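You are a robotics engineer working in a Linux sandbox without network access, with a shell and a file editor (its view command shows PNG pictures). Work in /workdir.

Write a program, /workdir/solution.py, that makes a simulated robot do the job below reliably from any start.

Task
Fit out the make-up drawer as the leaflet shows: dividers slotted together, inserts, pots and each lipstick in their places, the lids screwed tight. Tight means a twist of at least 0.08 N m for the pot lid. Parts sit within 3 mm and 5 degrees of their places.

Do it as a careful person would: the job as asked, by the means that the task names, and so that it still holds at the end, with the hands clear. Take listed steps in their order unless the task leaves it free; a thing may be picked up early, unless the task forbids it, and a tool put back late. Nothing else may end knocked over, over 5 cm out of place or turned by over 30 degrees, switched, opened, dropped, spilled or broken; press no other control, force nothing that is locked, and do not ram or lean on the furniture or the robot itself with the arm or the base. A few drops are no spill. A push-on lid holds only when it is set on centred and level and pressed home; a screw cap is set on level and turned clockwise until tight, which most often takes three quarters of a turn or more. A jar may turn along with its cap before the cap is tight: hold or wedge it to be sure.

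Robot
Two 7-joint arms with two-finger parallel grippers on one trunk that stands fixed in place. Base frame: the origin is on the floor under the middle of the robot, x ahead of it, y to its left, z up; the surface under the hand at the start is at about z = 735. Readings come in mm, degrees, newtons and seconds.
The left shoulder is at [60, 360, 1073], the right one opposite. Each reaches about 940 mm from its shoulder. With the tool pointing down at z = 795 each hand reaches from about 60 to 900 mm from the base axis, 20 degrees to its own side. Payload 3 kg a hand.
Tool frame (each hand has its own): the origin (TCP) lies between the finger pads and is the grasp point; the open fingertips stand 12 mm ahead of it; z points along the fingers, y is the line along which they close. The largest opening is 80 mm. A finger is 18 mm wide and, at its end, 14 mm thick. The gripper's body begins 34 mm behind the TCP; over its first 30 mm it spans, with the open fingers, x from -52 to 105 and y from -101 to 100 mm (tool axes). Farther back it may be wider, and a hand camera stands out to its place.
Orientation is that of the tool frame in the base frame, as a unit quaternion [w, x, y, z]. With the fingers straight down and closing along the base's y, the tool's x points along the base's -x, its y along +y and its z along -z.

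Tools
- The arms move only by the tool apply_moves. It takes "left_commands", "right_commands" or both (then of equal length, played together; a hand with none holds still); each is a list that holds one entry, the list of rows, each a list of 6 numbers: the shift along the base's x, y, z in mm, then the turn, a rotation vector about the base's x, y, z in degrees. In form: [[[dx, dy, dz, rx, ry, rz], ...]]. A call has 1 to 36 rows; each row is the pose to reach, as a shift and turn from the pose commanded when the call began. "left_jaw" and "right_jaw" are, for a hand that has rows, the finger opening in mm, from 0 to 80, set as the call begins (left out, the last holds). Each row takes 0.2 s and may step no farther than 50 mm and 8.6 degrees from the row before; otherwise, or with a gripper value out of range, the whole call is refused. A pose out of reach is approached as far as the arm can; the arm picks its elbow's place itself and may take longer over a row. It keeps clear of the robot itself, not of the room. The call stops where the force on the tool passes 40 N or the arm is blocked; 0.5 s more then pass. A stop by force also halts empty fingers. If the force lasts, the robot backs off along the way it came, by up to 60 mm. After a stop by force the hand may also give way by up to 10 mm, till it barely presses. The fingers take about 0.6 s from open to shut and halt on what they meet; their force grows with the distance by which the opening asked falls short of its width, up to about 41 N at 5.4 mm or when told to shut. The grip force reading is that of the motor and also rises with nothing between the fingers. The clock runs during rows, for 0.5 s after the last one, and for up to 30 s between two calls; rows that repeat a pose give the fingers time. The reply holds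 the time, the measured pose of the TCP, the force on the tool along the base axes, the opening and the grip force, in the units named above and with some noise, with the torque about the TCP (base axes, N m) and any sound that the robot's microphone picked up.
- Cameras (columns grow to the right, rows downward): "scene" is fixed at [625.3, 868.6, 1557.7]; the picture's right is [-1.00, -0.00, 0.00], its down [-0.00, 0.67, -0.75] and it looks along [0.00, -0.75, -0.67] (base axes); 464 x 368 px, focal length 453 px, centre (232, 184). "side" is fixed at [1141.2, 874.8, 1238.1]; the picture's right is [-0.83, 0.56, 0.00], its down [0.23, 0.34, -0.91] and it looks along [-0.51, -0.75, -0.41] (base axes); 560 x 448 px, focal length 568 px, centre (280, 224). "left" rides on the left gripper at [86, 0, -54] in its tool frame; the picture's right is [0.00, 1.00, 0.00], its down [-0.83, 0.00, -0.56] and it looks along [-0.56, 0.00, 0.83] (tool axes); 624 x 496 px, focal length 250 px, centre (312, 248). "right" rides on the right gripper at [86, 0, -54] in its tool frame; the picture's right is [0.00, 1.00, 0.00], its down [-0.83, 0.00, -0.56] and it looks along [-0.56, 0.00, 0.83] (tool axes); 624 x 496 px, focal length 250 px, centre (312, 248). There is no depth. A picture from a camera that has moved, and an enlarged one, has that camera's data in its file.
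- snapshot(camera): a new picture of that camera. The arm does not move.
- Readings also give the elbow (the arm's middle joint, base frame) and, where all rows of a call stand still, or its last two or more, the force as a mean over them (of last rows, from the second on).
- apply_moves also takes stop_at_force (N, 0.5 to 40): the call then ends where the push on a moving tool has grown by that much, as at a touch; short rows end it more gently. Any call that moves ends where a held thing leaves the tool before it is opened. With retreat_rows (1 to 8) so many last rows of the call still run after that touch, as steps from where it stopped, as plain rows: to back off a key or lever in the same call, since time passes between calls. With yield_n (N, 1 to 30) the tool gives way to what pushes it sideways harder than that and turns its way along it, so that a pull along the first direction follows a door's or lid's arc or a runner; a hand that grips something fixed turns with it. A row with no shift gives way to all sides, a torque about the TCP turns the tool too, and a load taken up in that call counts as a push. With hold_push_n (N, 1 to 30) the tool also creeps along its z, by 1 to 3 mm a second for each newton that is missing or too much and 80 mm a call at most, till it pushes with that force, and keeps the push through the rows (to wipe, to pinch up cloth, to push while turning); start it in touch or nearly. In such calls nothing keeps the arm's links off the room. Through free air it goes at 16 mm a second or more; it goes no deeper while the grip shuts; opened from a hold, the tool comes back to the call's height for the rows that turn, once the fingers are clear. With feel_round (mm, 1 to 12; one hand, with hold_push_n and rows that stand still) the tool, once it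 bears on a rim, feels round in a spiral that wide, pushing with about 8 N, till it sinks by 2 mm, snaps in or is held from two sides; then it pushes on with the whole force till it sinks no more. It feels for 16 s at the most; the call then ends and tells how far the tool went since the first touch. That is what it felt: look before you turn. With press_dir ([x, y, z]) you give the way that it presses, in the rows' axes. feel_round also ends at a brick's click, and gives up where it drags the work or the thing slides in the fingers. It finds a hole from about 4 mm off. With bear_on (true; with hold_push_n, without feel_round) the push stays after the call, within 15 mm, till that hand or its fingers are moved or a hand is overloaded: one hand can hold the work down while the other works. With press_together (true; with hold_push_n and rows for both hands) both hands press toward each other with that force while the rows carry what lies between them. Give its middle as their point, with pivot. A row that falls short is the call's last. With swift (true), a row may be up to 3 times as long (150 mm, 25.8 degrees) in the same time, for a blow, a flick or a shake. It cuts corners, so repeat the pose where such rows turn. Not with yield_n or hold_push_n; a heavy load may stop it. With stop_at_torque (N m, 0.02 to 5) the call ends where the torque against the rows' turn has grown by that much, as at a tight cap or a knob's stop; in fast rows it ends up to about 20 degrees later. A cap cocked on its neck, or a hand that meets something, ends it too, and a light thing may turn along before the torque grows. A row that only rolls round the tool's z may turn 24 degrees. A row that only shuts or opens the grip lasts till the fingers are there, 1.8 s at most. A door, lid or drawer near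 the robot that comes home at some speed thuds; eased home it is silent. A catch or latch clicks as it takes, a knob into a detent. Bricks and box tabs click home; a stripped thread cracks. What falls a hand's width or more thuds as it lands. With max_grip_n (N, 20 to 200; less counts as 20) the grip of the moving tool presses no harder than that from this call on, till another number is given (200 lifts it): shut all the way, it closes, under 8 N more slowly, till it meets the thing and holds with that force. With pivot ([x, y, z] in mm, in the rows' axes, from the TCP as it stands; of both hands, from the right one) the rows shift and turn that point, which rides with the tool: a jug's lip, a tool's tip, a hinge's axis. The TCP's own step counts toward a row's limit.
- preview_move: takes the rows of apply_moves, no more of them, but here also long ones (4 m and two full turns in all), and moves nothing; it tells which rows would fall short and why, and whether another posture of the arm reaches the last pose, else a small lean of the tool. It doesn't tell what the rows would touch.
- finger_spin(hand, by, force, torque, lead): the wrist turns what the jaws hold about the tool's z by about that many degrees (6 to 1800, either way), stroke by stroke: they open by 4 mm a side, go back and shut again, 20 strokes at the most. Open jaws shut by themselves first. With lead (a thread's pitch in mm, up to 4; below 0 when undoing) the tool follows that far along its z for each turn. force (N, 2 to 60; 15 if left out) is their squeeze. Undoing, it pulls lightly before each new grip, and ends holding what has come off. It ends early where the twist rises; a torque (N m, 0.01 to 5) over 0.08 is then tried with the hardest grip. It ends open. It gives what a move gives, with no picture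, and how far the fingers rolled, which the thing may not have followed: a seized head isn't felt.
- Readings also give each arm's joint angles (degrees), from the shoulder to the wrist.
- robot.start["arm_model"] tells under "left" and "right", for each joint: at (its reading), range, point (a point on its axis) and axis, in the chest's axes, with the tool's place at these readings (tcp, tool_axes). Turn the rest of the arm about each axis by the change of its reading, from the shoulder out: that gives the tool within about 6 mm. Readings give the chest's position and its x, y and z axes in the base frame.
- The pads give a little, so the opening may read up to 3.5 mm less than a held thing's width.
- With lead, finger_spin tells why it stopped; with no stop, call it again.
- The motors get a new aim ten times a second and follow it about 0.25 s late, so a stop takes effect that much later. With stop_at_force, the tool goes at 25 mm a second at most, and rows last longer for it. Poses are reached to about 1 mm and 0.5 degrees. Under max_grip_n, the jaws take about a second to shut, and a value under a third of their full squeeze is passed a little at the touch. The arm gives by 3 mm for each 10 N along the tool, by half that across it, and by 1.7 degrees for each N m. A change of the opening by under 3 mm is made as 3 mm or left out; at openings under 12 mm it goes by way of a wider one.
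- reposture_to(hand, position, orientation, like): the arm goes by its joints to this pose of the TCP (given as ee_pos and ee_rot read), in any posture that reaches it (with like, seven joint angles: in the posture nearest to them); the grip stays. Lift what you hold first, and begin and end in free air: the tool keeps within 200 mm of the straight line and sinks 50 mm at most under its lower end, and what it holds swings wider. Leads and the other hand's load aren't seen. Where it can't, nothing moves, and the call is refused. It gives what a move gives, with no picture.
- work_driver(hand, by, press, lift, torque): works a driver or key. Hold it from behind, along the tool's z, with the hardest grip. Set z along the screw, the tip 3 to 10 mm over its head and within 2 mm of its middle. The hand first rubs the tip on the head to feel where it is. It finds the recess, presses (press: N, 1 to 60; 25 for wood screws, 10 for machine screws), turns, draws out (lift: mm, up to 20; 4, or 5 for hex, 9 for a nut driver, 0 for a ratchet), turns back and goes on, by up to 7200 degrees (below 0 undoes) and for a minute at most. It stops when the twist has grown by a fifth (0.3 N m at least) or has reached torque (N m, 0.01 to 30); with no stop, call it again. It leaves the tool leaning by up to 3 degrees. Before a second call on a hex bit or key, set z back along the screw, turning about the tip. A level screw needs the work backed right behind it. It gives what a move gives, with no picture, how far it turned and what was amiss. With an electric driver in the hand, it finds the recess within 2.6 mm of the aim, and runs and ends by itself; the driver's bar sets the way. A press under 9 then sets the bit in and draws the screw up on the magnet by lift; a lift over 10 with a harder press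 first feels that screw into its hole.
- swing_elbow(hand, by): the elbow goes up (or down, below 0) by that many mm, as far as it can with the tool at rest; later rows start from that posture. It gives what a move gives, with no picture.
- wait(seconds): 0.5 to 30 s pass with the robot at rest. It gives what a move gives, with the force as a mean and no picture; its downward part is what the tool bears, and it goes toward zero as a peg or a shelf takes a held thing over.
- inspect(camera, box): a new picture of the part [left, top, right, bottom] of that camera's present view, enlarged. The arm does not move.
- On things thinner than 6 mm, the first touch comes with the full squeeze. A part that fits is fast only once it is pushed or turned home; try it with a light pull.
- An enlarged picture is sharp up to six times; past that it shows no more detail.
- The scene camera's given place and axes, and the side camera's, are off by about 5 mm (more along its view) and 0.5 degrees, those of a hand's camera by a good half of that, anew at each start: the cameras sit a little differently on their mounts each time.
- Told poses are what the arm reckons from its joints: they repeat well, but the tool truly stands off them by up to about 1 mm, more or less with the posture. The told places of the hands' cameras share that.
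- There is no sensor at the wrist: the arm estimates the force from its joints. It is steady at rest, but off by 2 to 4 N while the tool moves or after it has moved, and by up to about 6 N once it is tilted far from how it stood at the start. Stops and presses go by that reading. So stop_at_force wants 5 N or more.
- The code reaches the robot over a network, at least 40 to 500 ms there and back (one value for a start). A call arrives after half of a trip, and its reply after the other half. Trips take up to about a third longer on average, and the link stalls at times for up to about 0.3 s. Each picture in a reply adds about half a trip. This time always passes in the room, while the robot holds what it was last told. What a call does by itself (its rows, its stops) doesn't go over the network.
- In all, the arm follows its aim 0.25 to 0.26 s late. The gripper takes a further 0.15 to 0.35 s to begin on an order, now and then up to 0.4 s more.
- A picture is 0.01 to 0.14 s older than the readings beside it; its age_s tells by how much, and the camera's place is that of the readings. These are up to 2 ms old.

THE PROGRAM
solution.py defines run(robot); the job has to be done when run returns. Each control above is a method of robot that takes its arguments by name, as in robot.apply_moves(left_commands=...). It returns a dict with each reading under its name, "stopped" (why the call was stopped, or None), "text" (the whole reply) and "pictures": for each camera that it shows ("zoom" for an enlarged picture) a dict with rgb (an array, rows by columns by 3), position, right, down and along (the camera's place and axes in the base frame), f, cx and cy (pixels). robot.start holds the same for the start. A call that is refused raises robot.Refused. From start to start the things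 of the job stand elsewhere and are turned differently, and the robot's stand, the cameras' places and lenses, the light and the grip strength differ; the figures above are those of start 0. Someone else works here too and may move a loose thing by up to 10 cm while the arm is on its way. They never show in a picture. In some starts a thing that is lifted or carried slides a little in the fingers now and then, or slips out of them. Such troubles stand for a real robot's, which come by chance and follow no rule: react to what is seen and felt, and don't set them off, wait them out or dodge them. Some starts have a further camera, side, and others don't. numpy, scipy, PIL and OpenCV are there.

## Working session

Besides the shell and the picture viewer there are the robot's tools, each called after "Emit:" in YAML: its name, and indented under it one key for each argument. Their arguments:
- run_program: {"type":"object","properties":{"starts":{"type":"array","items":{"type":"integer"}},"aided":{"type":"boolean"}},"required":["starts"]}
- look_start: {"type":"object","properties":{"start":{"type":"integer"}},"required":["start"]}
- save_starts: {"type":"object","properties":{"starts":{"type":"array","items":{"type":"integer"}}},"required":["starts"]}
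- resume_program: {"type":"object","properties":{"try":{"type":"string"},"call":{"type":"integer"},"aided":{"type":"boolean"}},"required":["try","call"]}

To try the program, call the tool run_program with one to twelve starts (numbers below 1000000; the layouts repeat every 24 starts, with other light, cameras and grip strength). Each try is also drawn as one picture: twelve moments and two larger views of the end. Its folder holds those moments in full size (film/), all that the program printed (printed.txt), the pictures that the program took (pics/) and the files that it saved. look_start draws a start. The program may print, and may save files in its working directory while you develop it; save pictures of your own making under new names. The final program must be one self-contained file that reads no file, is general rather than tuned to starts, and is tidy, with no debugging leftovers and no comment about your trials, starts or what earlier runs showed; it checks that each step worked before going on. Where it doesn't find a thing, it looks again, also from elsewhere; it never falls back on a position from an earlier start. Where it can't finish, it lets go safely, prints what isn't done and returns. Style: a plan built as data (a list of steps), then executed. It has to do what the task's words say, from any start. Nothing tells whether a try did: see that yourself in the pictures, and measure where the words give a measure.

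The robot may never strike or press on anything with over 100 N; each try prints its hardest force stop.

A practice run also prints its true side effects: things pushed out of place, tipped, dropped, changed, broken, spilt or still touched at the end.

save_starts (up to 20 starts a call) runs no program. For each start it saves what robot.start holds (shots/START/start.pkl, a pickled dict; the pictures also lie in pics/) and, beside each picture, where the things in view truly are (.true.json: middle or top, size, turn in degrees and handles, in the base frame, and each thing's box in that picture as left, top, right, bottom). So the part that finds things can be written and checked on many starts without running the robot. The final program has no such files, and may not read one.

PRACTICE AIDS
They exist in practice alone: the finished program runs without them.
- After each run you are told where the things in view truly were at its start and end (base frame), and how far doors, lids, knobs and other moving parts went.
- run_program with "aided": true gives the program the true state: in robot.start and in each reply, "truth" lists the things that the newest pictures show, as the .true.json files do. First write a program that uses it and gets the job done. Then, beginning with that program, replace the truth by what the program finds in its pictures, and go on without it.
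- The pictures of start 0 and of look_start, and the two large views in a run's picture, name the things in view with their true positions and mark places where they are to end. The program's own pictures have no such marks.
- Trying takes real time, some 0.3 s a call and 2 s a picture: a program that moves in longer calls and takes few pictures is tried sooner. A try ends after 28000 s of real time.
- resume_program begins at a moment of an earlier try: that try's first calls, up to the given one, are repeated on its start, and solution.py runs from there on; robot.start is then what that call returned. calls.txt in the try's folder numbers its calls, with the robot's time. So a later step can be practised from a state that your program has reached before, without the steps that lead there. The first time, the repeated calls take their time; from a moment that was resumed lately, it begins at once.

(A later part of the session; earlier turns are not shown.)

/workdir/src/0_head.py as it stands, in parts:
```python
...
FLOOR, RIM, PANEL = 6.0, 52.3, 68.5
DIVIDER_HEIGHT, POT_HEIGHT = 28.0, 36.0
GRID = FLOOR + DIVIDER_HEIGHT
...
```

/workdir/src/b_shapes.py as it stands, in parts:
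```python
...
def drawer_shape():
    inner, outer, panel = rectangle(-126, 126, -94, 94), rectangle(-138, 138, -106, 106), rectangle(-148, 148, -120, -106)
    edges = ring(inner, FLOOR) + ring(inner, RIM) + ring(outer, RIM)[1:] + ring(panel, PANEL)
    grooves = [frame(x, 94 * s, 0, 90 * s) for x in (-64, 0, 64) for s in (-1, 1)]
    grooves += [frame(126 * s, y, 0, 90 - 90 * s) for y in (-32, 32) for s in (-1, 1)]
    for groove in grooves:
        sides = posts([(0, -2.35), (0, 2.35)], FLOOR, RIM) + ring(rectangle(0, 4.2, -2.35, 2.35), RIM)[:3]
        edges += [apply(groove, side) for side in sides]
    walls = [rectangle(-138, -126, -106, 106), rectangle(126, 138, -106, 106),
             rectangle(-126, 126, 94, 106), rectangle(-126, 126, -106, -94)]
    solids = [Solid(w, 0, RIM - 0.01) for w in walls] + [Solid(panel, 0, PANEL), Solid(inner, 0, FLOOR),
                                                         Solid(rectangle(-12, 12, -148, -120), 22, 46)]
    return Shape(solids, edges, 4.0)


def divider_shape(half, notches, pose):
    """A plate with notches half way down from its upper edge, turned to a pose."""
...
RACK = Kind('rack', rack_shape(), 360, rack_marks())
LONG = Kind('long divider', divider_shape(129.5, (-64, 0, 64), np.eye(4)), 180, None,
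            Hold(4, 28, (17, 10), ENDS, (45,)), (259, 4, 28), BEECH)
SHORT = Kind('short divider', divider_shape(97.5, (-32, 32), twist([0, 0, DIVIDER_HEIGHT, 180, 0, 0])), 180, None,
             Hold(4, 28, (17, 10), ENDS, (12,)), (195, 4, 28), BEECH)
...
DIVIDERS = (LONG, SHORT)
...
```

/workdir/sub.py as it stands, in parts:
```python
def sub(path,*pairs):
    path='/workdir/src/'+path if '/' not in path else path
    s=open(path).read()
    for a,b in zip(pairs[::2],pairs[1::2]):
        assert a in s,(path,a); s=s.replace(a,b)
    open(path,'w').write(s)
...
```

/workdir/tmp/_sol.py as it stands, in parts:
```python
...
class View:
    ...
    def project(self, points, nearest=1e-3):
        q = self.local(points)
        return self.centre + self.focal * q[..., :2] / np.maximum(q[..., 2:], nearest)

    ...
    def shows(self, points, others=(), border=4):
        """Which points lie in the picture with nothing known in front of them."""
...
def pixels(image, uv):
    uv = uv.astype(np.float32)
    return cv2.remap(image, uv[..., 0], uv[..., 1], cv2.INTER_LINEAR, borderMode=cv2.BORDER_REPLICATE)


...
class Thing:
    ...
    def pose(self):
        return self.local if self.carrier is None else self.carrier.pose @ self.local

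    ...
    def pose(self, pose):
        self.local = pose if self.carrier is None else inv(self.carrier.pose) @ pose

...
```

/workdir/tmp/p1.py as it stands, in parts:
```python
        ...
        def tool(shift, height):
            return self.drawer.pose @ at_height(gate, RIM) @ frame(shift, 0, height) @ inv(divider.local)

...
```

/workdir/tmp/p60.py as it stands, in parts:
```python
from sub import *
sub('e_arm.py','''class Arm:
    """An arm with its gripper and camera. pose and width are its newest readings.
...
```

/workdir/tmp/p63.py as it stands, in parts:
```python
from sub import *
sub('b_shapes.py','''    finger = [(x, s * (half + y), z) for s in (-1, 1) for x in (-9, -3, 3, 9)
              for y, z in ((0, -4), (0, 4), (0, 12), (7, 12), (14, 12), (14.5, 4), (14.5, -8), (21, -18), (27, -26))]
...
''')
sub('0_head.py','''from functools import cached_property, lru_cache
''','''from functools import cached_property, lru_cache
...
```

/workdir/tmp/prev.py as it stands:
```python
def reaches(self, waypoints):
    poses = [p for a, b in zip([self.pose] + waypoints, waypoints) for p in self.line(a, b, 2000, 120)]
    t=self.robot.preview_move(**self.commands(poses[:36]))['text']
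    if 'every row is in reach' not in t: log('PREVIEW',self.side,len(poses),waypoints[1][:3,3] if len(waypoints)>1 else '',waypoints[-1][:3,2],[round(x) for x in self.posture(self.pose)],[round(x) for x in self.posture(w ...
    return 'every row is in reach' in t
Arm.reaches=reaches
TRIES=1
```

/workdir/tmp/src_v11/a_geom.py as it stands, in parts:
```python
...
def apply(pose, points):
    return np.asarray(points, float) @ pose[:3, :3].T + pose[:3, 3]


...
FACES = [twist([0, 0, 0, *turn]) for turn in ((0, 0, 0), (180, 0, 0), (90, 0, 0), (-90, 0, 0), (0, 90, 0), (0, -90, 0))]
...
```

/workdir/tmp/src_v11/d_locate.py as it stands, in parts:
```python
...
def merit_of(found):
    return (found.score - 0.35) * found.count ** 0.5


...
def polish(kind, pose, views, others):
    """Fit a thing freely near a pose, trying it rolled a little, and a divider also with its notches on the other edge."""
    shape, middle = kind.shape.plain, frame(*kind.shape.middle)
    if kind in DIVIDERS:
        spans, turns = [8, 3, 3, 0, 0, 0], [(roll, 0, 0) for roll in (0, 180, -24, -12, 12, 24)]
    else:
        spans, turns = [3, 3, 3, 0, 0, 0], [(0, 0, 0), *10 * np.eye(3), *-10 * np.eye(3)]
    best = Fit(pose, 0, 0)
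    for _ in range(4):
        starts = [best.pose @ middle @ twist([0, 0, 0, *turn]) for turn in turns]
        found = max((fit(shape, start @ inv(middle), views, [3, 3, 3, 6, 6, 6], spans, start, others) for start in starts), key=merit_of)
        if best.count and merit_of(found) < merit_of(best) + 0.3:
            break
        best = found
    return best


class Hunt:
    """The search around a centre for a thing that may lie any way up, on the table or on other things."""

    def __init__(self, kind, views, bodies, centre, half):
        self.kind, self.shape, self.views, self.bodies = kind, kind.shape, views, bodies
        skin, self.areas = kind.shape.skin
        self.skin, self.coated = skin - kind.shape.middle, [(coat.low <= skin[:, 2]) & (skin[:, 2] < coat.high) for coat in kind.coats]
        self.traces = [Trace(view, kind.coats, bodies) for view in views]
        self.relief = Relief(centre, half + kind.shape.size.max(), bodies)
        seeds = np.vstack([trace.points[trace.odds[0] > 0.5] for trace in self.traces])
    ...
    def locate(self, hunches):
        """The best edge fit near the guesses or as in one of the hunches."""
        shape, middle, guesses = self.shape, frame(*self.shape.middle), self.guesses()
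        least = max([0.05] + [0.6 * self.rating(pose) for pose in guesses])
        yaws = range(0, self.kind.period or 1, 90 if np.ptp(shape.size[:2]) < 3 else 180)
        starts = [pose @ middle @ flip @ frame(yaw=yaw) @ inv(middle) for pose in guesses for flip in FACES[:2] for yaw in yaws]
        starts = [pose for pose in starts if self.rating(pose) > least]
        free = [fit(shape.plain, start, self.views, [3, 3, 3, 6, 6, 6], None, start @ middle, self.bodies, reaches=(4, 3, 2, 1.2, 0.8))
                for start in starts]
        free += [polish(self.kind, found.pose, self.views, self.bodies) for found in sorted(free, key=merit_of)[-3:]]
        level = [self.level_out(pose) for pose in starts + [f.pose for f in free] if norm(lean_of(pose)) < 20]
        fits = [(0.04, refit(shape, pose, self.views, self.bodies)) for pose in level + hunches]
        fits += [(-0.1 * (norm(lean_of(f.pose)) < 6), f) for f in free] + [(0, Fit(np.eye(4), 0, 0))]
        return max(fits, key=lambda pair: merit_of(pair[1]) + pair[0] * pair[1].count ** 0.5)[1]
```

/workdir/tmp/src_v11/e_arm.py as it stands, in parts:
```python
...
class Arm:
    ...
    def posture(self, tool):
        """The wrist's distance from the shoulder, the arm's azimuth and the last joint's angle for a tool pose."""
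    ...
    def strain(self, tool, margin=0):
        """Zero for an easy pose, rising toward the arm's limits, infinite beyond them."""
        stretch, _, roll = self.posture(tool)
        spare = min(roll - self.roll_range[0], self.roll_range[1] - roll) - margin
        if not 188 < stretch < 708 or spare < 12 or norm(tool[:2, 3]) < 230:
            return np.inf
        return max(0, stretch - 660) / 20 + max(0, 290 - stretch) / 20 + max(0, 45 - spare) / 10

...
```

```bash
cd /workdir; cat > tmp/p64.py <<'EOF'
from sub import *
sub('0_head.py','''DIVIDER_HEIGHT, POT_HEIGHT''','''COLUMNS, ROWS = (-64, 0, 64), (-32, 32)
DIVIDER_HEIGHT, POT_HEIGHT''')
sub('b_shapes.py' if 'for x in (-64, 0, 64)' in open('/workdir/src/b_shapes.py').read() else 'a_geom.py',
 'for x in (-64, 0, 64)','for x in COLUMNS','for y in (-32, 32)','for y in ROWS')
sub('b_shapes.py','divider_shape(129.5, (-64, 0, 64),','divider_shape(129.5, COLUMNS,','divider_shape(97.5, (-32, 32),','divider_shape(97.5, ROWS,')
sub('d_locate.py','''    """Fit a thing freely near a pose, trying it rolled a little, and a divider also with its notches on the other edge."""
''','''    """Fit a thing freely near a pose, also trying it rolled a little."""
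''','(0, 180, -24, -12, 12, 24)','(0, -24, -12, 12, 24)',
'''class Hunt:
''','''def notch_evidence(kind, pose, views, others):
    """How clearly the pictures show gaps in a divider where a pose puts its notches."""
    notches, edge, inward = (COLUMNS, DIVIDER_HEIGHT, -1) if kind is LONG else (ROWS, 0, 1)
    along, total = np.arange(-85, 86), 0
    notched = abs(along[6:-6, None] - np.array(notches)).min(1) <= 1
    for view in views:
        _, side, up = apply(inv(pose), view.eye) / norm(view.eye - pose[:3, 3])
        lines = [(0, edge, -inward * up)] + [(2 * np.sign(side), edge + inward * depth, abs(side)) for depth in (3, 7, 11)]
        for y, z, facing in lines:
            points = apply(pose, [(x, y, z) for x in along])
            seen, tones = view.shows(points, others), pixels(view.tone, view.project(points)[None])[0]
            seen = seen[6:-6] & seen[:-12] & seen[12:]
            dips = np.minimum(norm(tones[6:-6] - tones[:-12], axis=1), norm(tones[6:-6] - tones[12:], axis=1))
            dips /= dips + 16
            if facing > 0 and (seen & ~notched).any():
                total += facing * (dips[seen & notched] - dips[seen & ~notched].mean() - 0.1).sum()
    return total


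class Hunt:
''','''        return max(fits, key=lambda pair: merit_of(pair[1]) + pair[0] * pair[1].count ** 0.5)[1]
''','''        found = max(fits, key=lambda pair: merit_of(pair[1]) + pair[0] * pair[1].count ** 0.5)[1]
        if self.kind in DIVIDERS:
            flips = [found.pose @ middle @ flip @ inv(middle) for flip in FACES[:2]]
            return found._replace(pose=max(flips, key=lambda pose: notch_evidence(self.kind, pose, self.views, self.bodies)))
        return found
''')
sub('e_arm.py','''        stretch, _, roll = self.posture(tool)
''','''        stretch, azimuth, roll = self.posture(tool)
''','''spare < 12 or norm(tool[:2, 3]) < 230:''','''spare < 12 or self.sign * azimuth < margin / 2 - 80 or norm(tool[:2, 3]) < 230:''')
EOF
PYTHONPATH=. python3 tmp/p64.py; grep -n "COLUMNS\|ROWS" src/*.py | cut -c1-140;  python3 mkpic.py 063_start19 133 463 5 6 tmp/prev.py
```

```text
src/0_head.py:24:COLUMNS, ROWS = (-64, 0, 64), (-32, 32)
src/b_shapes.py:6:    grooves = [frame(x, 94 * s, 0, 90 * s) for x in COLUMNS for s in (-1, 1)]
src/b_shapes.py:7:    grooves += [frame(126 * s, y, 0, 90 - 90 * s) for y in ROWS for s in (-1, 1)]
src/b_shapes.py:165:LONG = Kind('long divider', divider_shape(129.5, COLUMNS, np.eye(4)), 180, None,
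src/b_shapes.py:167:SHORT = Kind('short divider', divider_shape(97.5, ROWS, twist([0, 0, DIVIDER_HEIGHT, 180, 0, 0])), 180, None,
src/d_locate.py:84:    notches, edge, inward = (COLUMNS, DIVIDER_HEIGHT, -1) if kind is LONG else (ROWS, 0, 1)
2422 lines
```

Emit:
resume_program:
  try: "063_start19"
  call: 463

```text
start 19: the program ran to its end; ended at 946 s after 95 calls; force stops 0; side effects: none; picture: runs/065_start19/film.png
truly, at the start (base frame, mm): make-up drawer middle [526.0, 443.0, 769.0], turned -90.0 degrees; long divider middle [645.0, 798.0, 759.0], turned -16.0 degrees; long divider middle [635.0, 764.0, 759.0], turned -16.0 degrees; short divider middle [625.0, 730.0, 759.0], turned -16.0 degrees; short divider middle [616.0, 697.0, 759.0], turned -16.0 degrees; short divider middle [606.0, 663.0, 759.0], turned -16.0 degrees; lipstick stand middle [669.0, 249.0, 755.0], turned -89.0 degrees; ring pad middle [381.0, 241.0, 755.0], turned 85.0 degrees; pin caddy middle [465.0, 246.0, 754.0], turned -90.0 degrees; red lipstick middle [319.0, 321.0, 760.0], turned 172.0 degrees; orange lipstick middle [589.0, 163.0, 760.0], turned -27.0 degrees; black lipstick middle [391.0, 104.0, 760.0], turned 100.0 degrees; blue lipstick middle [584.0, 112.0, 760.0], turned 122.0 degrees; square pot middle [363.0, 159.0, 753.0], turned -92.0 degrees; square pot middle [466.0, 154.0, 753.0], turned -96.0 degrees; square pot middle [554.0, 239.0, 753.0], turned -87.0 degrees
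truly, at the end (base frame, mm): make-up drawer middle [526.0, 443.0, 769.0], turned -90.0 degrees; long divider middle [579.0, 443.0, 755.0], turned -90.0 degrees; long divider middle [515.0, 443.0, 755.0], turned 90.0 degrees; short divider middle [548.0, 507.0, 755.0], turned 0.0 degrees; short divider middle [547.0, 443.0, 755.0], turned -1.0 degrees; short divider middle [547.0, 379.0, 755.0], turned 180.0 degrees; lipstick stand middle [669.0, 249.0, 755.0], turned -89.0 degrees; ring pad middle [381.0, 241.0, 755.0], turned 85.0 degrees; pin caddy middle [465.0, 246.0, 754.0], turned -90.0 degrees; red lipstick middle [319.0, 321.0, 760.0], turned 172.0 degrees; orange lipstick middle [589.0, 163.0, 760.0], turned -27.0 degrees; black lipstick middle [391.0, 104.0, 760.0], turned 100.0 degrees; blue lipstick middle [584.0, 112.0, 760.0], turned 122.0 degrees; square pot middle [363.0, 159.0, 753.0], turned -92.0 degrees; square pot middle [466.0, 154.0, 753.0], turned -96.0 degrees; square pot middle [554.0, 239.0, 753.0], turned -87.0 degrees
left [] calls 558 pics 24 time 112 cpu 11 MB 169
```

```bash
cd /workdir; grep -h "TROUBLE" runs/04[5-7]*/log.txt runs/056*/log.txt runs/059*/log.txt runs/062*/log.txt | sed 's/^[^ ]* TROUBLE //' | sed -E 's/^(back|front|left|right|middle)? ?(left|right|long|short)? ?(divider|pot|lid) //; s/^(red|blue|black|orange) lipstick //; s/^(pin caddy|ring pad|lipstick stand|drawer) //' | sort | uniq -c | sort -rn; grep -l "rack has moved" runs/*/log.txt; for f in runs/04[5-7]*/log.txt runs/056*/log.txt runs/059*/log.txt runs/062*/log.txt; do grep -H "shift rack" $f | cut -c6-90; done | head -30
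```

```text
     16 the left arm fell short
     13 the fingers did not get hold of the short divider
     12 something slipped out of the left hand
      4 the hands cannot meet to pass on the red lipstick
      3 the right arm fell short
      3 the long divider did not go in
      3 the fingers did not get hold of the lid
      3 something slipped out of the right hand
      2 the short divider did not go in
      2 not where it was: pot
      2 not where it was: pin caddy
      2 not where it was: lipstick stand
      1 the short divider met something on its way down
      1 the short divider is not to be seen in the right hand
      1 the short divider has slid in the fingers
      1 the rows must be a list of 1 to 36 entries
      1 the right camera does not make out the drawer
      1 the lid did not go in
      1 the left arm was stopped on its way
      1 the hands cannot meet to pass on the short divider
      1 the fingers have no room around the short divider
      1 the fingers did not get hold of the lipstick stand
      1 the drawer has moved
      1 not where it was: short divider
      1 not where it was: ring pad
      1 not where it was: lid
      1 it found no way there; nothing moved
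046_start20/log.txt:[114/38] shift rack [ 0. -8.  0. -0.  0. 24.]
047_start21/log.txt:[75/22] shift rack [  0. -40.   0.   0.  -0.  24.]
047_start22/log.txt:[77/22] shift rack [ -0. -16.   0.  -0.   0.  24.]
047_start24/log.txt:[74/22] shift rack [  0. -40.   0.  -0.   0.  24.]
047_start28/log.txt:[123/42] shift rack [  0. -32.  -0.   0.  -0.  24.]
047_start29/log.txt:[102/32] shift rack [ -0. -40.   0.   0.  -0.  24.]
056_start21/log.txt:[198/55] shift rack [ 0.  0.  0. -0.  0. 24.]
056_start37/log.txt:[127/33] shift rack [ 0. -8.  0. -0. -0. 24.]
056_start44/log.txt:[119/33] shift rack [ 0. -8. -0.  0.  0. 24.]
059_start45/log.txt:[114/32] shift rack [ -0. -40.   0.   0.  -0.  24.]
059_start46/log.txt:[115/32] shift rack [  0. -16.  -0.   0.  -0.  24.]
059_start48/log.txt:[116/32] shift rack [  0. -40.   0.  -0.  -0.  24.]
059_start50/log.txt:[89/23] shift rack [  0. -32.  -0.  -0.   0.  24.]
059_start52/log.txt:[115/32] shift rack [ -0. -32.   0.  -0.  -0.  24.]
062_start50/log.txt:[87/23] shift rack [  0. -32.   0.   0.   0.  24.]
062_start53/log.txt:[116/32] shift rack [  0. -40.   0.  -0.   0.  24.]
062_start56/log.txt:[82/23] shift rack [  0. -24.   0.  -0.   0.  24.]
```

```bash
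cd /workdir && ls src && wc -l src/* && cat src/0_head* src/a_geom* src/b_shapes*
```

```text
0_head.py
a_geom.py
b_shapes.py
c_vision.py
d_detect.py
d_locate.py
e_arm.py
f_scene.py
g_handle.py
g_pass.py
h_job.py
i_plan.py
    40 src/0_head.py
   220 src/a_geom.py
   183 src/b_shapes.py
   206 src/c_vision.py
   102 src/d_detect.py
   170 src/d_locate.py
   176 src/e_arm.py
   340 src/f_scene.py
   377 src/g_handle.py
   117 src/g_pass.py
   351 src/h_job.py
    54 src/i_plan.py
  2336 total
"""Fit out the make-up drawer: dividers, inserts, lipsticks, pots and lids, in the leaflet's order.

Lengths are in mm, angles in degrees, forces in newtons. Poses are 4 x 4 matrices in the base frame.
The drawer's frame lies under the middle of its floor, x to the right and y to the back as seen from the knob.
"""
import copy
import heapq
import itertools
from collections import namedtuple
from contextlib import suppress
from functools import cached_property, lru_cache
from operator import itemgetter

import cv2
import numpy as np
from numpy.linalg import inv, norm
from scipy import ndimage
from scipy.optimize import least_squares
from scipy.spatial.transform import Rotation

TABLE = 735.0
HIGH = TABLE + 315
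FLOOR, RIM, PANEL = 6.0, 52.3, 68.5
COLUMNS, ROWS = (-64, 0, 64), (-32, 32)
DIVIDER_HEIGHT, POT_HEIGHT = 28.0, 36.0
GRID = FLOOR + DIVIDER_HEIGHT
LID_HEIGHT, LID_RESTING, LID_SEATED, THREAD = 15.0, 30.7, 26.1, 1.9
RACK_FLOOR, RACK_RIBS, RACK_SLOTS = 10.0, 18.5, (-70, -35, 0, 35, 70)
FINGERTIP = 12.3
MOUNT_SIGMA = np.array([3, 3, 6, 0.35, 0.35, 0.35])

# Hue with its leeway, then the ranges of saturation and value, all after white balance.
COLOURS = {
    'pink': ((353, 24), (0.12, 0.6), (0.3, 2)), 'teal': ((183, 16), (0.25, 2), (0.05, 2)),
    'purple': ((305, 30), (0.22, 2), (0, 0.55)), 'pale': ((50, 90), (-1, 0.18), (0.68, 2)),
    'red': ((356, 10), (0.55, 2), (0.15, 2)), 'orange': ((20, 9), (0.55, 2), (0.3, 2)),
    'blue': ((223, 14), (0.45, 2), (0.1, 2)), 'black': ((0, 400), (-1, 0.55), (-1, 0.24)),
    'gold': ((45, 13), (0.33, 2), (0.2, 2)), 'wood': ((32, 14), (0.4, 2), (0.05, 2)),
    'lit wood': ((37, 11), (0.18, 0.7), (0.58, 2)),
}
# ---------------------------------------------------------------- geometry

def frame(x=0.0, y=0.0, z=0.0, yaw=0.0):
    """An upright pose as a 4 x 4 matrix."""
    c, s = np.cos(np.radians(yaw)), np.sin(np.radians(yaw))
    return np.array([[c, -s, 0, x], [s, c, 0, y], [0, 0, 1, z], [0, 0, 0, 1.0]])


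def twist(v):
    """The pose for a shift v[:3] and a rotation vector v[3:]."""
    pose = np.eye(4)
    pose[:3, :3] = Rotation.from_rotvec(v[3:], degrees=True).as_matrix()
    pose[:3, 3] = v[:3]
    return pose


def untwist(pose):
    return np.r_[pose[:3, 3], Rotation.from_matrix(pose[:3, :3]).as_rotvec(degrees=True)]


def apply(pose, points):
    return np.asarray(points, float) @ pose[:3, :3].T + pose[:3, 3]


def raised(pose, dz):
    return frame(z=dz) @ pose


def at_height(pose, z):
    return raised(pose, z - pose[2, 3])


def wrap(angle, period=360.0):
    return (angle + period / 2) % period - period / 2


def bearing(v):
    return np.degrees(np.arctan2(v[1], v[0]))


def yaw_of(pose):
    return bearing(pose[:, 0])


def tilt_of(pose):
    return np.degrees(np.arccos(np.clip(pose[2, 2], -1, 1)))


def levelled(pose, z):
    return frame(pose[0, 3], pose[1, 3], z, yaw_of(pose))


def apart(a, b):
    """Distance over the ground between two poses."""
    return norm(a[:2, 3] - b[:2, 3])


def nearest_twin(pose, like, period):
    """Of the turns of a pose that look alike, the one nearest to another pose."""
    turn = yaw_of(inv(pose) @ like)
    return pose @ frame(yaw=turn - wrap(turn, period) if period else turn)


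def tool_pose(x, y, z, heading, pitch=0.0):
    """Fingers down, the camera looking along the heading; pitch swings the fingertips that way."""
    return frame(x, y, z, heading) @ twist([0, 0, 0, 0, 180 - pitch, 0])


def heading_of(tool):
    return bearing(tool[:, 1]) - 90


def pitch_of(tool):
    return np.degrees(np.arctan2(-tool[2, 0], -tool[2, 2]))


# The turns that bring each side of a box to the top.
FACES = [twist([0, 0, 0, *turn]) for turn in ((0, 0, 0), (180, 0, 0), (90, 0, 0), (-90, 0, 0), (0, 90, 0), (0, -90, 0))]


def rectangle(x0, x1, y0, y1):
    return np.array([[x0, y0], [x1, y0], [x1, y1], [x0, y1]], float)


def square(half, x=0.0, y=0.0):
    return rectangle(x - half, x + half, y - half, y + half)


def disc(radius, sides=16):
    a = np.arange(sides) * 2 * np.pi / sides
    return radius * np.c_[np.cos(a), np.sin(a)]


def outline_normals(polygon):
    d = np.roll(polygon, -1, 0) - polygon
    return np.c_[d[:, 1], -d[:, 0]] / (norm(d, axis=1, keepdims=True) + 1e-9)


def gap(a, b):
    """Clearance between two convex polygons, below zero where they overlap."""
    axes = np.vstack([outline_normals(a), outline_normals(b)])
    pa, pb = a @ axes.T, b @ axes.T
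    return np.maximum(pa.min(0) - pb.max(0), pb.min(0) - pa.max(0)).max()


def hull(points):
    return cv2.convexHull(np.asarray(points, np.float32)[:, :2].copy())[:, 0].astype(float)


class Solid:
    """A convex prism: a counter-clockwise outline between two heights."""

    def __init__(self, outline, z0, z1):
        n = outline_normals(outline)
        self.planes = np.vstack([np.c_[n, np.zeros(len(n)), (n * outline).sum(1)], [0, 0, 1, z1], [0, 0, -1, -z0]])
        self.corners = np.vstack([np.c_[outline, np.full(len(outline), z)] for z in (z0, z1)])

    def moved(self, pose):
        other = copy.copy(self)
        normals = self.planes[:, :3] @ pose[:3, :3].T
        other.planes, other.corners = np.c_[normals, self.planes[:, 3] + normals @ pose[:3, 3]], apply(pose, self.corners)
        return other

    def depth(self, points):
        """How far inside each point lies, below zero outside."""
        return (self.planes[:, 3] - points @ self.planes[:, :3].T).min(-1)

    def front(self, points, eye, grow=0.0):
        """The share of the way from each point to the eye at which it last leaves the solid, zero if it misses it."""
        room = self.planes[:, 3] + grow - points @ self.planes[:, :3].T
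        rate = (eye - points) @ self.planes[:, :3].T
        t = room / np.where(abs(rate) < 1e-9, 1e-9, rate)
        enter = np.where(rate <= -1e-9, t, 0).max(1)
        leave = np.where(rate > -1e-9, t, 1).min(1)
        return leave * (enter < leave)


def ring(outline, z):
    corners = np.c_[outline, np.full(len(outline), z)]
    return list(zip(corners, np.roll(corners, -1, 0)))


def posts(outline, z0, z1):
    return [((x, y, z0), (x, y, z1)) for x, y in outline]


def rounded(outline, z0, z1, radius):
    """The solid and the edges of a prism whose edges are rounded off. Each edge comes with its bulge."""
    normals = np.c_[outline_normals(outline), np.zeros(len(outline))]
    mitres = (normals + np.roll(normals, 1, 0)) / (1 + (normals * np.roll(normals, 1, 0)).sum(1, keepdims=True))
    core, edges = outline - radius * mitres[:, :2], []
    for z, out, up in ((z0 + radius, 0.71, -0.71), (z1 - radius, 0.42, 0.91)):
        for (a, b), bulge in zip(ring(core, z), (normals * out + [0, 0, up]) * radius):
            edges.append((a + bulge, b + bulge, bulge))
    if len(outline) == 4:
        edges += [(a + bulge, b + bulge, bulge)
                  for (a, b), bulge in zip(posts(core, z0 + radius, z1 - radius), mitres * radius * 0.707)]
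    return Solid(outline - 0.3 * radius * mitres[:, :2], z0, z1 - 0.3 * radius), edges


class Shape:
    """A body: its solids, and points along the edges that a camera can see on it. plain leaves out the finest edges."""

    def __init__(self, solids, edges=(), step=2.0):
        self.solids = solids
        self.corners = np.vstack([s.corners for s in solids])
        self.size, self.middle = np.ptp(self.corners, axis=0), (self.corners.min(0) + self.corners.max(0)) / 2
        samples = []
        for edge in edges:
            a, b, bulge = np.array((*edge, (0, 0, 0))[:3], float)
            length = norm(b - a)
            count, trim = max(1, int(length / step)), min(1.0 / length, 0.2)
            shares = trim + (1 - 2 * trim) * (np.arange(count) + 0.5) / count
            samples += [(a + share * (b - a), (b - a) / length, bulge) for share in shares]
        self.points, self.tangents, self.bulges = np.reshape(samples, (-1, 3, 3)).transpose(1, 0, 2)
        self.plain = self

    @cached_property
    def skin(self):
        """Points spread over the body's surface, and the area that each stands for as seen along each axis."""
        counts = np.maximum(2, np.rint(self.size / ((self.size.prod() / self.size).sum() / 130) ** 0.5)).astype(int)
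        points, areas = [], []
        for axis in np.eye(3):
            ticks = [((np.arange(count) + 0.5) / count - 0.5) * size for size, count in zip(self.size, counts)]
            for foot in itertools.product(*[[0] if along else tick for tick, along in zip(ticks, axis)]):
                line = self.middle + foot + np.linspace(-0.5, 0.5, 60)[:, None] * axis * self.size
                inside = line[self.depth(np.eye(4), line) > -0.01]
                points += [*inside[:1], *inside[-1:]]
                areas += [axis * (self.size / counts).prod() / (self.size / counts)] * (len(points) - len(areas))
        return np.array(points), np.array(areas)

    def plus(self, other, pose):
        """This shape with another one set into it."""
        both = Shape(self.solids + [s.moved(pose) for s in other.solids])
        both.points = np.vstack([self.points, apply(pose, other.points)])
        both.tangents = np.vstack([self.tangents, other.tangents @ pose[:3, :3].T])
        both.bulges = np.vstack([self.bulges, other.bulges @ pose[:3, :3].T])
        return both

    def seen_from(self, pose, eye):
        """Where the edge points appear: a rounded edge that forms the outline is seen where the view grazes it."""
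        side = np.cross(self.tangents, self.points - apply(inv(pose), eye))
        side /= norm(side, axis=1, keepdims=True)
        lean, radius = (side * self.bulges).sum(1, keepdims=True), norm(self.bulges, axis=1, keepdims=True)
        grazed = (abs(lean) > 0.707 * radius) | (radius > 3)
        return apply(pose, self.points + grazed * (np.sign(lean) * radius * side - self.bulges))

    def hides(self, pose, points, eye, grow):
        back = inv(pose)
        points, eye = apply(back, points), apply(back, eye)
        return np.any([s.front(points, eye, grow) > 0 for s in self.solids], axis=0)

    def depth(self, pose, points):
        points = apply(inv(pose), points)
        return np.max([s.depth(points) for s in self.solids], axis=0)

    def footprint(self, pose):
        return hull(apply(pose, self.corners))


# ---------------------------------------------------------------- the things (origins under their middles)

def drawer_shape():
    inner, outer, panel = rectangle(-126, 126, -94, 94), rectangle(-138, 138, -106, 106), rectangle(-148, 148, -120, -106)
    edges = ring(inner, FLOOR) + ring(inner, RIM) + ring(outer, RIM)[1:] + ring(panel, PANEL)
    grooves = [frame(x, 94 * s, 0, 90 * s) for x in COLUMNS for s in (-1, 1)]
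    grooves += [frame(126 * s, y, 0, 90 - 90 * s) for y in ROWS for s in (-1, 1)]
    for groove in grooves:
        sides = posts([(0, -2.35), (0, 2.35)], FLOOR, RIM) + ring(rectangle(0, 4.2, -2.35, 2.35), RIM)[:3]
        edges += [apply(groove, side) for side in sides]
    walls = [rectangle(-138, -126, -106, 106), rectangle(126, 138, -106, 106),
             rectangle(-126, 126, 94, 106), rectangle(-126, 126, -106, -94)]
    solids = [Solid(w, 0, RIM - 0.01) for w in walls] + [Solid(panel, 0, PANEL), Solid(inner, 0, FLOOR),
                                                         Solid(rectangle(-12, 12, -148, -120), 22, 46)]
    return Shape(solids, edges, 4.0)


def divider_shape(half, notches, pose):
    """A plate with notches half way down from its upper edge, turned to a pose."""
    ends = [-half] + [x + s * 2.25 for x in notches for s in (-1, 1)] + [half]
    lines = [((1.2 - half, 0), (half - 1.2, 0))] + [((x, 1.2), (x, 14)) for x in (-half, half)]
    lines += [((x - 2.25, 13.5), (x + 2.25, 13.5)) for x in notches]
    corners, solids = [(-half, 1.2), (half, 1.2), (1.2 - half, 0), (half - 1.2, 0)], [Solid(rectangle(-half, half, -2, 2), 0, 13.5)]
    for x0, x1 in zip(ends[::2], ends[1::2]):
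        lines += [((x0 + 1.2, 28), (x1 - 1.2, 28)), ((x0, 14), (x0, 26)), ((x1, 14), (x1, 26))]
        corners += [(x0 + 1.2, 28), (x1 - 1.2, 28), (x0, 26.6), (x1, 26.6)]
        solids.append(Solid(rectangle(x0, x1, -2, 2), 13, DIVIDER_HEIGHT))
    edges = [((x0, y, z0), (x1, y, z1)) for (x0, z0), (x1, z1) in lines for y in (-2, 2)]
    tips = [((x, y, z), (x, y + 0.3, z)) for x, z in corners for y in np.arange(-1.2, 1.1, 0.3)]
    shape, plain = (Shape([s.moved(pose) for s in solids], apply(pose, lines), 4.0) for lines in (edges + tips, edges))
    shape.plain = plain
    return shape


def rack_shape():
    base = rectangle(-65, 65, -84.5, 84.5)
    ribs = [rectangle(-65, 65, y - 8.4, y + 8.4) for y in RACK_SLOTS]
    edges = ring(base, 0) + ring(base, RACK_FLOOR) + [e for rib in ribs for e in ring(rib, RACK_RIBS)]
    return Shape([Solid(base, 0, RACK_FLOOR)] + [Solid(rib, 0, RACK_RIBS) for rib in ribs], edges, 4.0)


def stand_shape():
    low, high = rectangle(-28.3, 28.3, -28.3, 0), rectangle(-28.3, 28.3, 0, 28.3)
    edges = ring(square(28.3), 0.3) + ring(high, 39.7) + [e for k, e in enumerate(ring(low, 32.8)) if k != 2]
    edges += posts(low[:2], 0, 33) + posts(high[2:], 0, 40)
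    for x, y in itertools.product((-13.5, 13.5), repeat=2):
        edges += ring(square(9.15, x, y), 40 if y > 0 else 33)
    return Shape([Solid(low, 0, 32.8), Solid(high, 0, 39.7)], edges)


def caddy_shape():
    edges = ring(square(28.3), 0.3) + ring(square(28.3), 37.4) + ring(square(25.5), 37.4) + posts(square(27.8), 0, 38)
    return Shape([Solid(square(27.8), 0, 37.4)], edges)


def pad_shape():
    body, edges = rounded(square(28.5), 0, 32.2, 1.5)
    solids, angles = [body], np.linspace(0.3, np.pi - 0.3, 7)
    for y, side in itertools.product((-18.4, 0, 18.4), (-1, 1)):
        for x, radius in ((27.5, 7.2), (25.5, 9.2)):
            arc = [(side * x, y + radius * np.cos(a), 32 + radius * np.sin(a)) for a in angles]
            edges += zip(arc, arc[1:])
        edges.append(((-25.5, y + 9.2 * side, 32), (25.5, y + 9.2 * side, 32), (0, 9.2 * side, 0)))
    solids += [Solid(disc(9.2, 12), -25.5, 25.5).moved(twist([0, y, 32, 0, 90, 0])) for y in (-18.4, 0, 18.4)]
    return Shape(solids, edges)


def pot_shape():
    edges = ring(square(27.1), 0.3) + ring(square(26.9), 25.3) + posts(square(26.9), 0, 25)
    edges += ring(disc(13.4, 36), POT_HEIGHT) + ring(disc(16.1, 36), 26)
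    return Shape([Solid(square(26.9), 0, 25.3), Solid(disc(16), 0, POT_HEIGHT)], edges)


def lipstick_shape():
    (base, base_edges), (cap, cap_edges) = rounded(square(8.5), 0, 18, 1.3), rounded(square(8.45), 18, 50, 1.3)
    return Shape([base, cap], base_edges[:4] + base_edges[8:] + cap_edges, 1.5)


def lid_shape():
    edges = ring(disc(19.85, 48), 0.2) + ring(disc(17.5, 48), 0.2) + ring(disc(19.1, 48), 14.6)
    return Shape([Solid(disc(19.8), 0, 13.6), Solid(disc(19), 0, 14.6)], edges)


def leaflet_shape():
    """A board that leans back by 30 degrees, its origin under the middle of its lower edge."""
    face = np.array([(-211, 0, 2), (211, 0, 2), (211, 152, 265), (-211, 152, 265)], float)
    board = Solid(rectangle(-211, 211, 0, 155), 0, 265)
    board.planes = np.vstack([board.planes, [0, -0.866, 0.5, 1]])
    return Shape([board], list(zip(face, np.roll(face, -1, 0))), 8.0)


@lru_cache
def hand_shape(opening, whole=False):
    """The gripper in its tool frame, as it blocks its camera's view, or whole, with the camera and the wrist."""
    solids = [Solid(rectangle(-22, 22, -101, 101), -110, -34)]
    for s in (-1, 1):
        for y0, y1, z0, z1 in ((0, 14.5, -10, 12), (5, 21, -20, -10), (11, 27, -34, -20)):
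            solids.append(Solid(rectangle(-10, 10, *sorted((s * (opening / 2 + y0), s * (opening / 2 + y1)))), z0, z1))
    if whole:
        solids += [Solid(rectangle(-54, 108, -27, 27), -130, -44), Solid(disc(85, 12), -290, -130)]
    return Shape(solids)


@lru_cache
def hand_points(opening):
    """Points on the skin of the gripper, its camera and the wrist, in the tool frame."""
    half = opening / 2
    section = [(0, -4), (0, 4), *np.linspace((0, 12), (14, 12), 5), (14.5, 4), *np.linspace((14.5, -8), (27, -26), 5)]
    finger = [(x, s * (half + y), z) for s in (-1, 1) for x in np.linspace(-9, 9, 6) for y, z in section]
    body = itertools.product((-19, -6, 6, 19), np.linspace(-101, 101, 21), (-34, -100))
    profile = [*np.linspace((76, -59), (94, -48), 4), *np.linspace((98, -53), (110, -69), 4), *lattice((-28, -40, -52), [-44.5])]
    camera = [(x, y, z) for y in (-22, -11, 0, 11, 22) for x, z in profile]
    wrist = [(x, y, z) for x, y in disc(85, 12) for z in (-130, -180, -230)]
    return np.array(finger + list(body) + camera + wrist, float)


def lattice(x, y):
    return np.array(list(itertools.product(x, y)), float)


def blob(colour, inside, outside, heights):
    """Marks of a body that has one colour within a radius and not beyond another."""
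    core = np.vstack([disc(inside * k / 3, 4 * k) for k in (1, 2, 3)])
    return [(colour, z, core, 1 / len(heights)) for z in heights] + [(colour, heights[0], disc(outside), -1)]


def leaflet_marks():
    """Pale paper around three rows of three drawings."""
    marks = [('pale', z, lattice(range(-195, 200, 15), [0.577 * z]), 0.25) for z in (12, 86)]
    for z in (47, 123, 199):
        paper, drawings = lattice((-200, -190, -76, -60, 60, 76, 190, 200), [0.577 * z]), lattice((-136, 0, 136), (-8, 8))
        marks += [('pale', z, paper, 0.2), ('pale', z, drawings + [0, 0.577 * z], -0.36)]
    return marks


def rack_marks():
    comb = [(x, y) for y in RACK_SLOTS for x in range(-120, 121, 12) if abs(x) < 90 or y > 0]
    around = [(x, y) for x in (-112, 112) for y in RACK_SLOTS[:3]] + list(lattice(range(-60, 61, 30), (-105, 105)))
    return [('wood', z, np.array(comb, float), 1 / 2) for z in (34, 22)] + [('wood', 34, np.array(around, float), -0.7)]


def stand_marks():
    bars = [(a, b) for a in (-25.5, 0, 25.5) for b in range(-24, 25, 6)]
    return [('pale', 36, np.array(bars + [(b, a) for a, b in bars]), 1.3), ('pale', 36, square(13.5), -0.4),
            ('pale', 36, disc(46), -1)]


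def lipstick_marks(colour):
    return blob(colour, 5, 16, (46, 35, 24)) + [('gold', 6, disc(7, 8), 0.4)]


# period: the turn after which a thing looks the same, 0 if it is round.
# marks: (colour, height, points, weight) that tell it from its surroundings when it stands on the table.
# hold: the width and height of the part to grip from above, how deep to grip it, at which headings, how far off its middle.
# box: the size of the block at its foot that can be gripped from any other side.
# coats: the colours that it shows however it lies, on what share of its skin, between which heights.
Kind = namedtuple('Kind', 'name shape period marks hold box coats', defaults=(None,) * 4)
Hold = namedtuple('Hold', 'width top depths headings offsets', defaults=((0,),))
Coat = namedtuple('Coat', 'colour share low high', defaults=(0.8, 0, 99))
ENDS, SQUARE, DIAGONAL, ANY = (0, 180), range(0, 360, 90), range(45, 360, 90), range(0, 360, 45)
BEECH = (Coat('lit wood', 0.55), Coat('wood', 0.45))
DRAWER = Kind('drawer', drawer_shape(), 360)
LEAFLET = Kind('leaflet', leaflet_shape(), 360, leaflet_marks())
RACK = Kind('rack', rack_shape(), 360, rack_marks())
LONG = Kind('long divider', divider_shape(129.5, COLUMNS, np.eye(4)), 180, None,
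            Hold(4, 28, (17, 10), ENDS, (45,)), (259, 4, 28), BEECH)
SHORT = Kind('short divider', divider_shape(97.5, ROWS, twist([0, 0, DIVIDER_HEIGHT, 180, 0, 0])), 180, None,
             Hold(4, 28, (17, 10), ENDS, (12,)), (195, 4, 28), BEECH)
CADDY = Kind('pin caddy', caddy_shape(), 90, blob('teal', 26, 44, (36, 22)),
             Hold(57, 38, (18, 8), SQUARE), (57, 57, 38), (Coat('teal'),))
PAD = Kind('ring pad', pad_shape(), 180, blob('purple', 25, 44, (32, 20)),
           Hold(57, 36, (20, 7), SQUARE), (57, 57, 32), (Coat('purple'),))
STAND = Kind('lipstick stand', stand_shape(), 360, stand_marks(),
             Hold(57, 36, (18, 7), SQUARE), (57, 57, 33), (Coat('pale', 0.45),))
POT = Kind('pot', pot_shape(), 90, blob('pink', 24, 43, (25, 14)),
           Hold(32, 36, (8.5,), DIAGONAL), (55, 55, 26), (Coat('pink'),))
LID = Kind('lid', lid_shape(), 0, blob('gold', 17, 27, (14,)),
           Hold(40, 15, (12.5, 9), ANY, (5, -5)), (40, 40, 15), (Coat('gold', 0.7),))
RED, ORANGE, BLACK, BLUE = (Kind(f'{colour} lipstick', lipstick_shape(), 90, lipstick_marks(colour), Hold(16, 50, (19, 13), SQUARE),
                                 (17, 17, 50), (Coat(colour, 0.7, 18), Coat('gold', 0.35, 0, 18)))
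                            for colour in ('red', 'orange', 'black', 'blue'))
DIVIDERS = (LONG, SHORT)
STOCK = ((POT, 4), (CADDY, 1), (PAD, 1), (STAND, 1), (RED, 1), (ORANGE, 1), (BLUE, 1), (BLACK, 1), (LID, 4))
```

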